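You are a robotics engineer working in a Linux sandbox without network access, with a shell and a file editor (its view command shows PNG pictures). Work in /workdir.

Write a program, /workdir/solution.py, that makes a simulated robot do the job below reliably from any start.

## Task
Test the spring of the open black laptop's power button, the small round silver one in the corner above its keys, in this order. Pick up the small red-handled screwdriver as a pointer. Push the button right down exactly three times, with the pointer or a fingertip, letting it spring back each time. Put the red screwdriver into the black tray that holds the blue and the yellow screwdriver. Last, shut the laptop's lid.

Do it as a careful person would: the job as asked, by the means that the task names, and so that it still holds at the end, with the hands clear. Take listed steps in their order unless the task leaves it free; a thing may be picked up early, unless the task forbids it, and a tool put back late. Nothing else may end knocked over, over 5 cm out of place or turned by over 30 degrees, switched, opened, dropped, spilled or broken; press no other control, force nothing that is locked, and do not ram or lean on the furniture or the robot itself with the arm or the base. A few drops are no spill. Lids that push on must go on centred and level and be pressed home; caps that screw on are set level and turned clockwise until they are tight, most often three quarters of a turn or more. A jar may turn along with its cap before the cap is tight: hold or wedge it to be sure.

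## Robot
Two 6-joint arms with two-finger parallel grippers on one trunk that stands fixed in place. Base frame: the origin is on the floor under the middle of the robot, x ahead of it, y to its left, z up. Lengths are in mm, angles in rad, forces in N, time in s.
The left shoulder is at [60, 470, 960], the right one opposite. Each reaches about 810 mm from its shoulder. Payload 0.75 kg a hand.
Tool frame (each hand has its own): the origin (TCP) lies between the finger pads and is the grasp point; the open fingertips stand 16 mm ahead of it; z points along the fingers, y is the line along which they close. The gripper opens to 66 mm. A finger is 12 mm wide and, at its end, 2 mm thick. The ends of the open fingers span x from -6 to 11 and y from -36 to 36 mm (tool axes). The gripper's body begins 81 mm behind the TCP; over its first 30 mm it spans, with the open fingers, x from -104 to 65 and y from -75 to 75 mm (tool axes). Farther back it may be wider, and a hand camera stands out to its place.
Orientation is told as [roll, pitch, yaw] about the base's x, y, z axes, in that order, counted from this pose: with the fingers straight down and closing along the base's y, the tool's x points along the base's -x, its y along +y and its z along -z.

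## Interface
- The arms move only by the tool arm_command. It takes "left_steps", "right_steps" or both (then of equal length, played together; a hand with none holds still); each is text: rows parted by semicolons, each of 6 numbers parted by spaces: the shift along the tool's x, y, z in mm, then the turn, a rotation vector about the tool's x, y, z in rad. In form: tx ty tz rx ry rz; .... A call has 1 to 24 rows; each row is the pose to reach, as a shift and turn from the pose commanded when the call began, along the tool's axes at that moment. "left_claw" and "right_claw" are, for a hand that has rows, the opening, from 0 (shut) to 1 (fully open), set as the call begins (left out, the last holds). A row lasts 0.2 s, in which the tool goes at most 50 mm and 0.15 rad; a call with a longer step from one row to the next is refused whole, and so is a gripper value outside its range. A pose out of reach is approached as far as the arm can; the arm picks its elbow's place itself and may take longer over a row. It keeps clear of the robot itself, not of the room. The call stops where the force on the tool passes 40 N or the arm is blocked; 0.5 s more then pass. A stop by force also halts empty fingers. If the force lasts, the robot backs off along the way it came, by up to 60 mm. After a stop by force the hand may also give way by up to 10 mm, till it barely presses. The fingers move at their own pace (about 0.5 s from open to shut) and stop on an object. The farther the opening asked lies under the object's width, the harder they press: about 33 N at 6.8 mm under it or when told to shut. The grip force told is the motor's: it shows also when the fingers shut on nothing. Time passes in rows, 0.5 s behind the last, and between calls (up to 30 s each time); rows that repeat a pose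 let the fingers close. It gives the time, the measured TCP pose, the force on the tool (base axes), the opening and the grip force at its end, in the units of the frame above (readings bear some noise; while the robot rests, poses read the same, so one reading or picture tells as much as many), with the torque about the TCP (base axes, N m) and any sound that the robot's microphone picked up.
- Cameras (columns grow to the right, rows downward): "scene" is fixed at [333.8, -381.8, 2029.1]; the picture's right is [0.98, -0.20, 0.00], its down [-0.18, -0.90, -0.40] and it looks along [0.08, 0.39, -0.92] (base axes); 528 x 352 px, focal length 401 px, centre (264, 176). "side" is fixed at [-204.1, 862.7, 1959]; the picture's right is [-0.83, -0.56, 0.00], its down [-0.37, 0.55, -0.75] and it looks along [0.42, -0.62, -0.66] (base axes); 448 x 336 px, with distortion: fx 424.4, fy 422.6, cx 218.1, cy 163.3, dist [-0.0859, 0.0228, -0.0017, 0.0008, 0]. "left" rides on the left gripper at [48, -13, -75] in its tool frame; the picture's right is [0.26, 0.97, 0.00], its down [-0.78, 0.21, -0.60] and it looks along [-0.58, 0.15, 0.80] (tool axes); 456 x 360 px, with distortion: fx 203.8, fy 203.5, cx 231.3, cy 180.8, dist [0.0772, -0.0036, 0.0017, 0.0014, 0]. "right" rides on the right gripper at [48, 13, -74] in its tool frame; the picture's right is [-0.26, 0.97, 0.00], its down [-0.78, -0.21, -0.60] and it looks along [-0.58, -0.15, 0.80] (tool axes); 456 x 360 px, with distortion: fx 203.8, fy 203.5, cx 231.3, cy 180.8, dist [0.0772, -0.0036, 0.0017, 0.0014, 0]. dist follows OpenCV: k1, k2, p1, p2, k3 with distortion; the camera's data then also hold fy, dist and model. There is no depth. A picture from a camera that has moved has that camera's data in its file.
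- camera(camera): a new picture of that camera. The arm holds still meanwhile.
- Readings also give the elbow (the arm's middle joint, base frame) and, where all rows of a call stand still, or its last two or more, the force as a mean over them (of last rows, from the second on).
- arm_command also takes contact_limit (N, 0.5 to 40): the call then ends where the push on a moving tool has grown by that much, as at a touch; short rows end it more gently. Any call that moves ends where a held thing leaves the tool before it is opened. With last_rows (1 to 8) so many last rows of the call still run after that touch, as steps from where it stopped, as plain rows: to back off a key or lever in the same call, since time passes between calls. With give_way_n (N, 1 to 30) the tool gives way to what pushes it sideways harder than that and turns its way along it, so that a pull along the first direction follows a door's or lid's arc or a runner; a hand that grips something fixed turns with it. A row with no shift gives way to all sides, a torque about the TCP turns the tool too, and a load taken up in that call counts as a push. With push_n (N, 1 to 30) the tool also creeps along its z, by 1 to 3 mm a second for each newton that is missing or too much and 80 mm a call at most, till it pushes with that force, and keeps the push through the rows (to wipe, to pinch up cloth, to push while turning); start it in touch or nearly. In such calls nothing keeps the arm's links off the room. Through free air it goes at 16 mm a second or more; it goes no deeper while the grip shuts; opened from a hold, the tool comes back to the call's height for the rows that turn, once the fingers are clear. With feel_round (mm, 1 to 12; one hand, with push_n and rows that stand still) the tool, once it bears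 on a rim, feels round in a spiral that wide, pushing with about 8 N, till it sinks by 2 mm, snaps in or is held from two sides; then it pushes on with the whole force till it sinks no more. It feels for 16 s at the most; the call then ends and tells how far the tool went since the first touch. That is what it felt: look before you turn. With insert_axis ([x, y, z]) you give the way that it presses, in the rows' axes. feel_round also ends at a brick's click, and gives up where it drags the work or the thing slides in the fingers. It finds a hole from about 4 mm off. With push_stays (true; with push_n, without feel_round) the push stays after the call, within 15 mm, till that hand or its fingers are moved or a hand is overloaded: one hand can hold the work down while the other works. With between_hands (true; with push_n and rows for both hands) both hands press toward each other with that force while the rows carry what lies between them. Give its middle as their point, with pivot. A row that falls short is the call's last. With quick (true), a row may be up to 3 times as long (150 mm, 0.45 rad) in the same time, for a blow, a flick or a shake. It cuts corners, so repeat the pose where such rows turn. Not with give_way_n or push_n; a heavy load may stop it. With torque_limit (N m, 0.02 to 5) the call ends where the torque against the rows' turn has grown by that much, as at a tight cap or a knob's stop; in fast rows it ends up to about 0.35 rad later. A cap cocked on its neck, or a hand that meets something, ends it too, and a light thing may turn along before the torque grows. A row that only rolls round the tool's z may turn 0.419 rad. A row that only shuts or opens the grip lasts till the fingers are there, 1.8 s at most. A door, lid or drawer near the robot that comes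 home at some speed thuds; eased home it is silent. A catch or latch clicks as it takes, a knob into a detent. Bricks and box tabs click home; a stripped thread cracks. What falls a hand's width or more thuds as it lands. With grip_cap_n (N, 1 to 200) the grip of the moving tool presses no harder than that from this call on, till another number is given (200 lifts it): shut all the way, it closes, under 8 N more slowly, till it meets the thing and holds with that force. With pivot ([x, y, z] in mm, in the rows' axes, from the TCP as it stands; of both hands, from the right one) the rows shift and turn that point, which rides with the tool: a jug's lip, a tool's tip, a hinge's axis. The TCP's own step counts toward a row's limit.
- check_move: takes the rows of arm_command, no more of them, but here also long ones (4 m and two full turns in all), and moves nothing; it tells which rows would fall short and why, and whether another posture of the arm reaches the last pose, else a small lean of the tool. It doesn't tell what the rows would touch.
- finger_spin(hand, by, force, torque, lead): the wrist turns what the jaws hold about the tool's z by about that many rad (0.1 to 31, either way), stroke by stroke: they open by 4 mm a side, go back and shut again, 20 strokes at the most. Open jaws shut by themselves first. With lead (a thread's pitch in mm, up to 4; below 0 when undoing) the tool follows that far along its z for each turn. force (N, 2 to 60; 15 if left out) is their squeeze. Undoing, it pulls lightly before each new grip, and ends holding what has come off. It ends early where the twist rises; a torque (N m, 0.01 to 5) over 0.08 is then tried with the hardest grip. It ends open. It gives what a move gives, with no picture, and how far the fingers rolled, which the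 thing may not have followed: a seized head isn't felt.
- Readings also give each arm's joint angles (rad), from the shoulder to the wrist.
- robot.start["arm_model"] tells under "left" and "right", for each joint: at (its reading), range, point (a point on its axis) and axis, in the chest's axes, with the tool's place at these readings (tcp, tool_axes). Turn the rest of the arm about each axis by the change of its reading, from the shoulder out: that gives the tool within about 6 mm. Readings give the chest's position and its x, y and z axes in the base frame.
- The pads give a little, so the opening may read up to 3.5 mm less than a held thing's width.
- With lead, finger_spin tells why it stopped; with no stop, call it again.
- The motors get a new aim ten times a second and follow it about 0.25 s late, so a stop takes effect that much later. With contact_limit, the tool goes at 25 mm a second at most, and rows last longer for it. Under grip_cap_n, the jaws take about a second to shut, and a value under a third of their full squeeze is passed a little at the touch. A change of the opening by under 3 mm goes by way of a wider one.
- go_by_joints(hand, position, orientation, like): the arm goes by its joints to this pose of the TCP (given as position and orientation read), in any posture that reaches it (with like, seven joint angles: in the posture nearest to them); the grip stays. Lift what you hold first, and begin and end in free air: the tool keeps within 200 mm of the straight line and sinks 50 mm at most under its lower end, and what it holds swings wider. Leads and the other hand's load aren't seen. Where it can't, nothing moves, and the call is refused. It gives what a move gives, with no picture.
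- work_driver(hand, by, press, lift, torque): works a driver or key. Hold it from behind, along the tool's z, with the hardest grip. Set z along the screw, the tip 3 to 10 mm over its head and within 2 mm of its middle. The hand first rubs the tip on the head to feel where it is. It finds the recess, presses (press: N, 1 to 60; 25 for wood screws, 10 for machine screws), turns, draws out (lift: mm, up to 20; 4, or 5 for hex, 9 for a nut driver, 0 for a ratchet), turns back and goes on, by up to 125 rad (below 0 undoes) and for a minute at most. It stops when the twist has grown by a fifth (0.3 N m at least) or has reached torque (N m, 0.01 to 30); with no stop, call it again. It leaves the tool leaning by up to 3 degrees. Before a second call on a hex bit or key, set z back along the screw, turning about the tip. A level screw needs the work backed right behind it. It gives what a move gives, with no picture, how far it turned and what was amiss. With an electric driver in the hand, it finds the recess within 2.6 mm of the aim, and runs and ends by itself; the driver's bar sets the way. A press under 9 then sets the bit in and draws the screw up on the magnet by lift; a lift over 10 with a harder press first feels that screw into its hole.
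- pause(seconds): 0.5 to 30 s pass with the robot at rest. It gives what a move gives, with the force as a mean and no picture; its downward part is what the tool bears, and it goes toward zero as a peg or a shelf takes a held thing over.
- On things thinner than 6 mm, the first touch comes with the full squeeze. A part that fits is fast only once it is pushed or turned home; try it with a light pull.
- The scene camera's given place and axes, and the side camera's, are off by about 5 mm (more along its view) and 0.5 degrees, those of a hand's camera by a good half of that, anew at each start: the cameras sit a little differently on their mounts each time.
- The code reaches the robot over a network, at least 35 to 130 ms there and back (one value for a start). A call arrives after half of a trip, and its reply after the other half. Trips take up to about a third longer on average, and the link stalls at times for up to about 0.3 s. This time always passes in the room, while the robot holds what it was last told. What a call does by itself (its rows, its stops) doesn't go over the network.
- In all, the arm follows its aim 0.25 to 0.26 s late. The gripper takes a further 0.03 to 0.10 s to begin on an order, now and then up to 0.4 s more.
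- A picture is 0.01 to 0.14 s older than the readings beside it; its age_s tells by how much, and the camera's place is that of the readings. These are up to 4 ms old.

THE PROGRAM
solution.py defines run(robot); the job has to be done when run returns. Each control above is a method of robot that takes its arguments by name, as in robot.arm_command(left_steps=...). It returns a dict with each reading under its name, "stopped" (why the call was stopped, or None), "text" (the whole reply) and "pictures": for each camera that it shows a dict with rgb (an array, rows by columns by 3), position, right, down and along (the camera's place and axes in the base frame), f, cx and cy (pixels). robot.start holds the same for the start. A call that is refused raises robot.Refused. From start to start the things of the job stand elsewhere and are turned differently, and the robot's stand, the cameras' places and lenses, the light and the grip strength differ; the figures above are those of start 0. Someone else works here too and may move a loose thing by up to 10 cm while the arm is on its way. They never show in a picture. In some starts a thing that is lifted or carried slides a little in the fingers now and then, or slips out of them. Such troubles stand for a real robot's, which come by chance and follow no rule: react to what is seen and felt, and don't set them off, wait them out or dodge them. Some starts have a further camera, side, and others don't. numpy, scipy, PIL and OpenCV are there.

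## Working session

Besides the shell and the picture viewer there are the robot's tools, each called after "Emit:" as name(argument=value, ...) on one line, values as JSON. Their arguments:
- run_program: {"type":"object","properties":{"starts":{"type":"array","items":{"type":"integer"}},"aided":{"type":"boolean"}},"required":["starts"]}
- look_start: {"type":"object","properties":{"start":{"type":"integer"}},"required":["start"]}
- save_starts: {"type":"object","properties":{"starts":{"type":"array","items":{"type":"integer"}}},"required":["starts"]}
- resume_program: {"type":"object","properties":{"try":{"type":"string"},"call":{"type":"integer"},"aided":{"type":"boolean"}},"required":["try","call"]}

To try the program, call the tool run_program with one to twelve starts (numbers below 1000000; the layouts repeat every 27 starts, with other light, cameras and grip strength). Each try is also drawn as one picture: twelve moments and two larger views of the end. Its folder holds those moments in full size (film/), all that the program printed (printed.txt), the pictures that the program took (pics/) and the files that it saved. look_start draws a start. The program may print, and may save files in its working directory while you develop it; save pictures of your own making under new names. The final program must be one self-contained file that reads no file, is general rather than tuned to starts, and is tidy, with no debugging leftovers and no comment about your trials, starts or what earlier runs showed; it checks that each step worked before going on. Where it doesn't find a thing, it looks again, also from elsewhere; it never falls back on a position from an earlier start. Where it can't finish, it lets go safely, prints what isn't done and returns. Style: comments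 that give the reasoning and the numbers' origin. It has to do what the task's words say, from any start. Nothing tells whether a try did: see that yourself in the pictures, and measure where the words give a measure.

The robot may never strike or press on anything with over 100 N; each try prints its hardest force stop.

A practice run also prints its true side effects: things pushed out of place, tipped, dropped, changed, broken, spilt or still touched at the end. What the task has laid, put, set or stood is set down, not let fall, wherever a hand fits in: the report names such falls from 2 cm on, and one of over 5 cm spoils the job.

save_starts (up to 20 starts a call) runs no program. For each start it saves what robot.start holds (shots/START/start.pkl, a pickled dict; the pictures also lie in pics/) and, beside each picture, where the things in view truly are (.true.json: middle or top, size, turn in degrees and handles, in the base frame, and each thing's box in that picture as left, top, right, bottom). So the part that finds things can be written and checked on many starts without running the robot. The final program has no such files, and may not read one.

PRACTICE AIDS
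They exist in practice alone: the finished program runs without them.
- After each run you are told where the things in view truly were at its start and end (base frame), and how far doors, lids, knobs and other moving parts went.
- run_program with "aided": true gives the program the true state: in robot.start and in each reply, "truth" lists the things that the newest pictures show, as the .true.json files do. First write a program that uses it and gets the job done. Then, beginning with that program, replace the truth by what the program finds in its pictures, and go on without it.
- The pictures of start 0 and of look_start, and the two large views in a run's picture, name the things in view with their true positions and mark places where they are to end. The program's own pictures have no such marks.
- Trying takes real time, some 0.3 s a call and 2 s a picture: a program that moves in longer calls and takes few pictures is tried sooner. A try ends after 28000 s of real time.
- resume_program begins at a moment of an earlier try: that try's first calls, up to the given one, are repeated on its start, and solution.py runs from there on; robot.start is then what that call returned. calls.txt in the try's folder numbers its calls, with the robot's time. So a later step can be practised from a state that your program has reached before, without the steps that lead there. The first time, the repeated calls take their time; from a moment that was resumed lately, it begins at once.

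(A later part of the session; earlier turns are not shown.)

View /workdir/v/z.png

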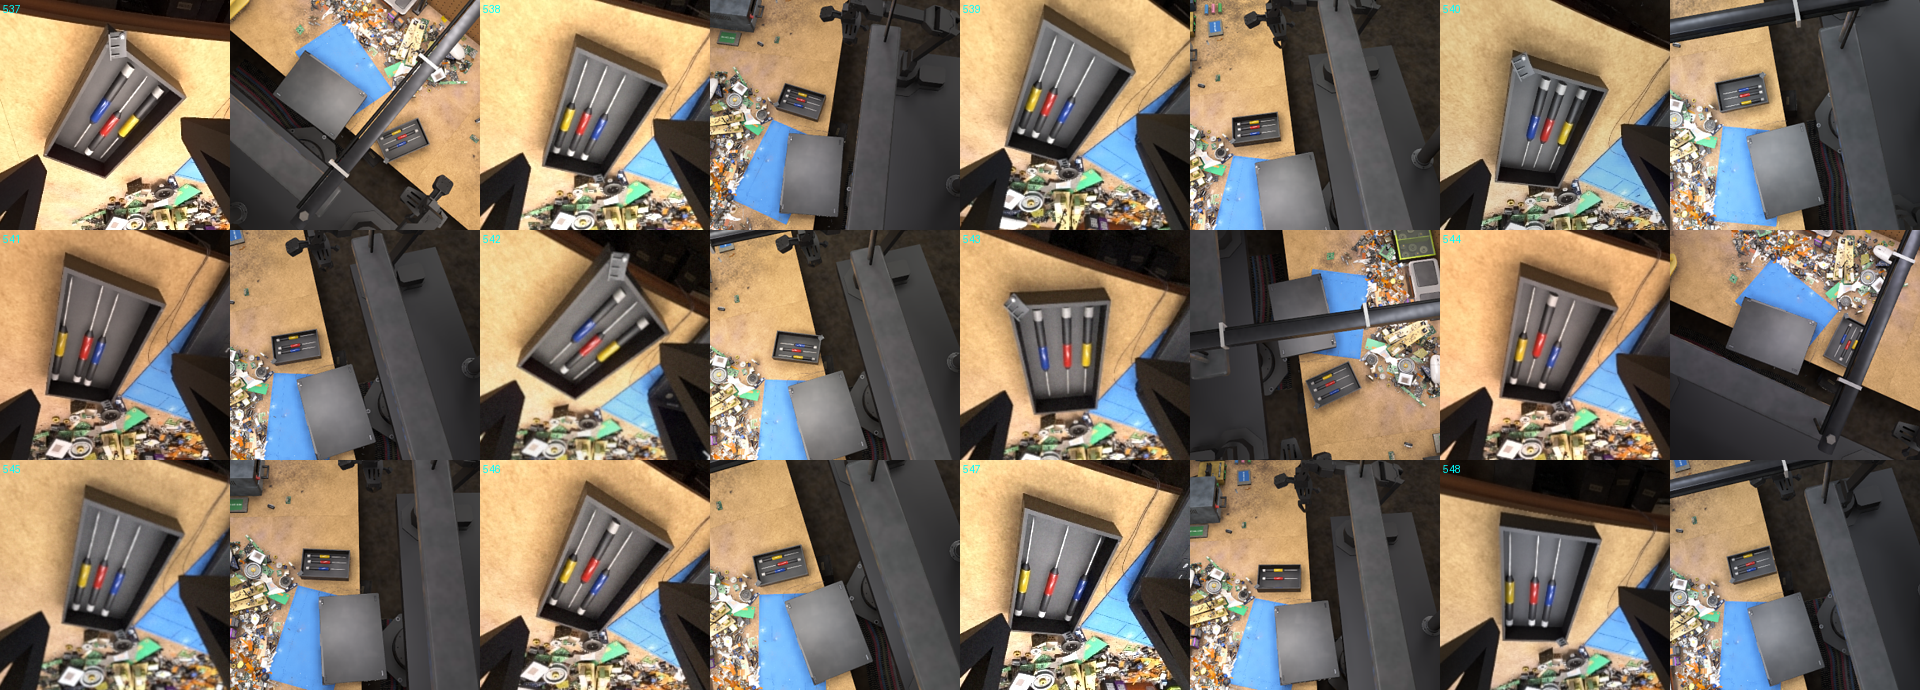

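View /workdir/runs/051_start546/film.png

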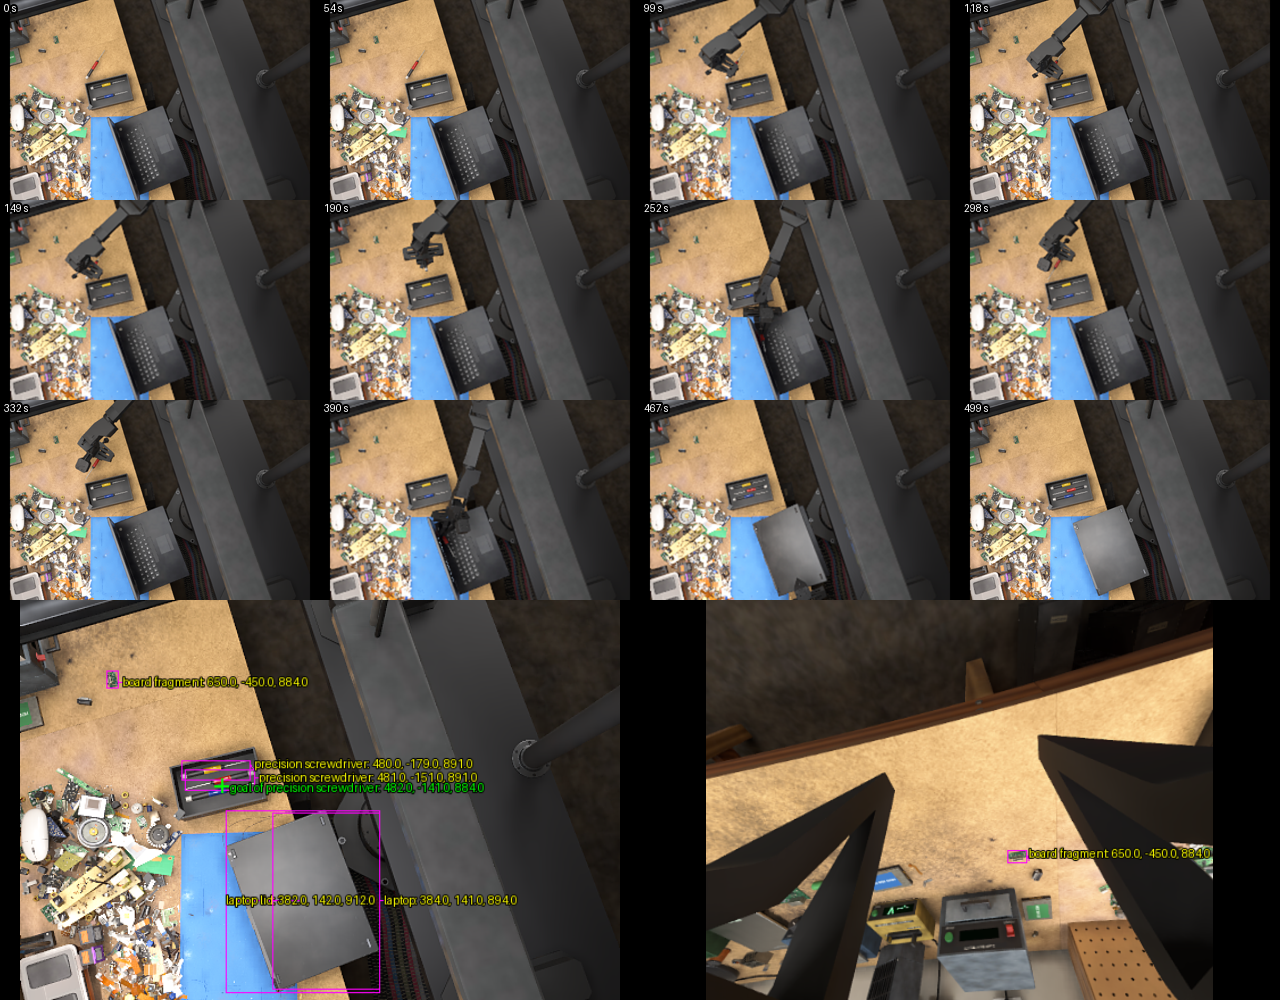

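```bash
cd /workdir && cmp solution.py runs/051_start546/solution.py && cmp solution.py runs/050_start525/solution.py && echo "same file as tried"; grep -n -i -E "click|All done" solution.py; sed -n '/^def run/,$p' solution.py; grep -n -E "open\(|np\.load|imread|imwrite|^import|^from" solution.py
```

```text
same file as tried
7:The right hand takes the red screwdriver, presses the button with its cap till three clicks
371:    """The robot, its latest readings and the clicks that it has heard."""
375:        self.clicks = 0
382:                self.clicks += line.count("click")
949:        """The button clicks once each time it goes right down; nothing else in the job clicks."""
950:        return self.link.clicks
1388:        """One stroke on the button from `height` mm above it. Whether it clicked.
1391:        the fingers. The button may click twice if the cap bounces, as it does from 50 mm/s on,
1400:            # No click and little push: the button lies lower than it seemed to.
1460:        raise Trouble("the button does not click")
1644:        print("Not done: " + "; ".join(undone) if undone else "All done.")
def run(robot):
    """Do the job; if it cannot be finished, let go safely and say what is left."""
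    job = Job(robot)
    try:
        job.run()
    except (Trouble, robot.Refused) as trouble:
        print("Stopped:", trouble)
        job.withdraw(robot.Refused)
    job.report()
13:import contextlib
14:import itertools
15:from collections import namedtuple
17:import cv2
18:import numpy as np
19:from scipy.spatial.transform import Rotation
```

```bash
cd /workdir && sed -n '1385,1461p;1625,1646p' solution.py
```

```text
                   laptop_distance(shaft, laptop) - 5)

    def press(self, height):
        """One stroke on the button from `height` mm above it. Whether it clicked.

        The button gives way at about 1 N, and from 3 N on the screwdriver begins to swing in
        the fingers. The button may click twice if the cap bounces, as it does from 50 mm/s on,
        or if the stroke ends near 1 N. So the last 5 mm go at 15 mm/s, and the stroke runs on
        without a halt to 3.5 N, of which friction takes up to 1.5.
        """
        arm, before = self.right, self.presses
        touch = arm.tool[2, 3] - height
        arm.stroke(arm.held_up() - height + 5, step=12)
        arm.stroke(arm.held_up() + touch - arm.tool[2, 3] - 3.5 / arm.stiffness)
        for _ in range(2):
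            # No click and little push: the button lies lower than it seemed to.
            if self.presses == before and arm.held_up() * arm.stiffness < 2.2:
                arm.stroke(arm.held_up() - 4 / arm.stiffness)
        return self.presses > before

    def work_button(self, first_look):
        """Bring the cap over the button and press till the count is full or sight of it is lost."""
        arm, seen = self.right, self.laptop
        axes = self.plan_pointer(seen, first_look)
        # The cap aims a little short of the button's middle, away from the lid.
        aim = np.array([-0.5, 0.0])

        def plan(distance):
            # Right over the button the hand only shifts, it no longer turns.
            attitude = seen[:3, :3] @ axes if distance else arm.tool[:3, :3]
            # From 10 mm up, the button shows midway between the cap and the picture's edge.
            target = apply(seen, (*aim, BUTTON_TOP + 10))
            return standing_off(pointing(attitude, self.held, target), distance), None

        def see(view, distance):
            nonlocal seen
            laptop = self.locate(view, LAPTOP, seen, 3 + 0.08 * distance)
            if laptop is not None:
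                seen, self.laptop = laptop, levelled(laptop)
            return laptop is not None

        def cap(tool):
            return apply(inverse(seen), cap_lowest(tool @ self.held))

        def landing():
            """Where the cap rests on the deck, by its bearing: its distance is less sure."""
            eye, point = apply(inverse(seen) @ arm.tool, CAMERA + self.mount_error), cap(arm.tool)
            return eye + (point - eye) * (eye[2] - BUTTON_TOP / 2) / (eye[2] - point[2])

        if not self.home_in([(first_look, 30)], plan, see):
            return
        axes = self.plan_pointer(seen, 90, loyalty=3.0)
        # The last tolerance is well within the button's radius of 6 mm.
        stages = [(90, 15), (50, 9), (20, 5), (0, 2.5)]
        for _ in range(PRESSES + 2):
            if self.presses >= PRESSES or not self.home_in(stages, plan, see):
                return
            stages, above = stages[-1:], arm.tool
            height = cap(above)[2] - BUTTON_TOP
            if self.pointer_room(shifted(above, -height * UP), seen) < 2:
                raise Setback("the pointer has no room beside the lid")
            # After a miss, the next stroke allows for how far the cap has strayed on its way down.
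            if not self.press(height) and see(self.look(), 0):
                aim = np.clip(cap(above) - landing(), -7, 7)[:2]
            # Right off the button, so that it springs back; and briskly, so that it cannot chatter.
            arm.lift(12, step=60)

    def test_button(self):
        """Press till the count is full; each new approach takes its first look from elsewhere."""
        for first_look in (140, 170, 120, 150):
            self.laptop = self.find(LAPTOP, self.laptop)
            self.work_button(first_look)
            self.draw_back(self.right, 100)
            if self.presses >= PRESSES:
                return
        raise Trouble("the button does not click")

        self.persist(self.left, self.shut_lid, 3, "the lid does not shut")

    def withdraw(self, refused):
        """Lay down what is held and take both hands away, as far as that can be done."""
        mishaps = contextlib.suppress(Trouble, refused)
        for arm in (self.right, self.left):
            with mishaps:
                self.draw_back(arm)
            with mishaps:
                if arm.holding:
                    self.put_back()
            with mishaps:
                self.park(arm)

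    def report(self):
        undone = [what for what, done in (
            (f"{PRESSES} presses of the button ({self.presses} heard)", self.presses == PRESSES),
            ("the red screwdriver into the tray", self.stowed),
            ("shutting the lid", self.shut)) if not done]
        print("Not done: " + "; ".join(undone) if undone else "All done.")
```

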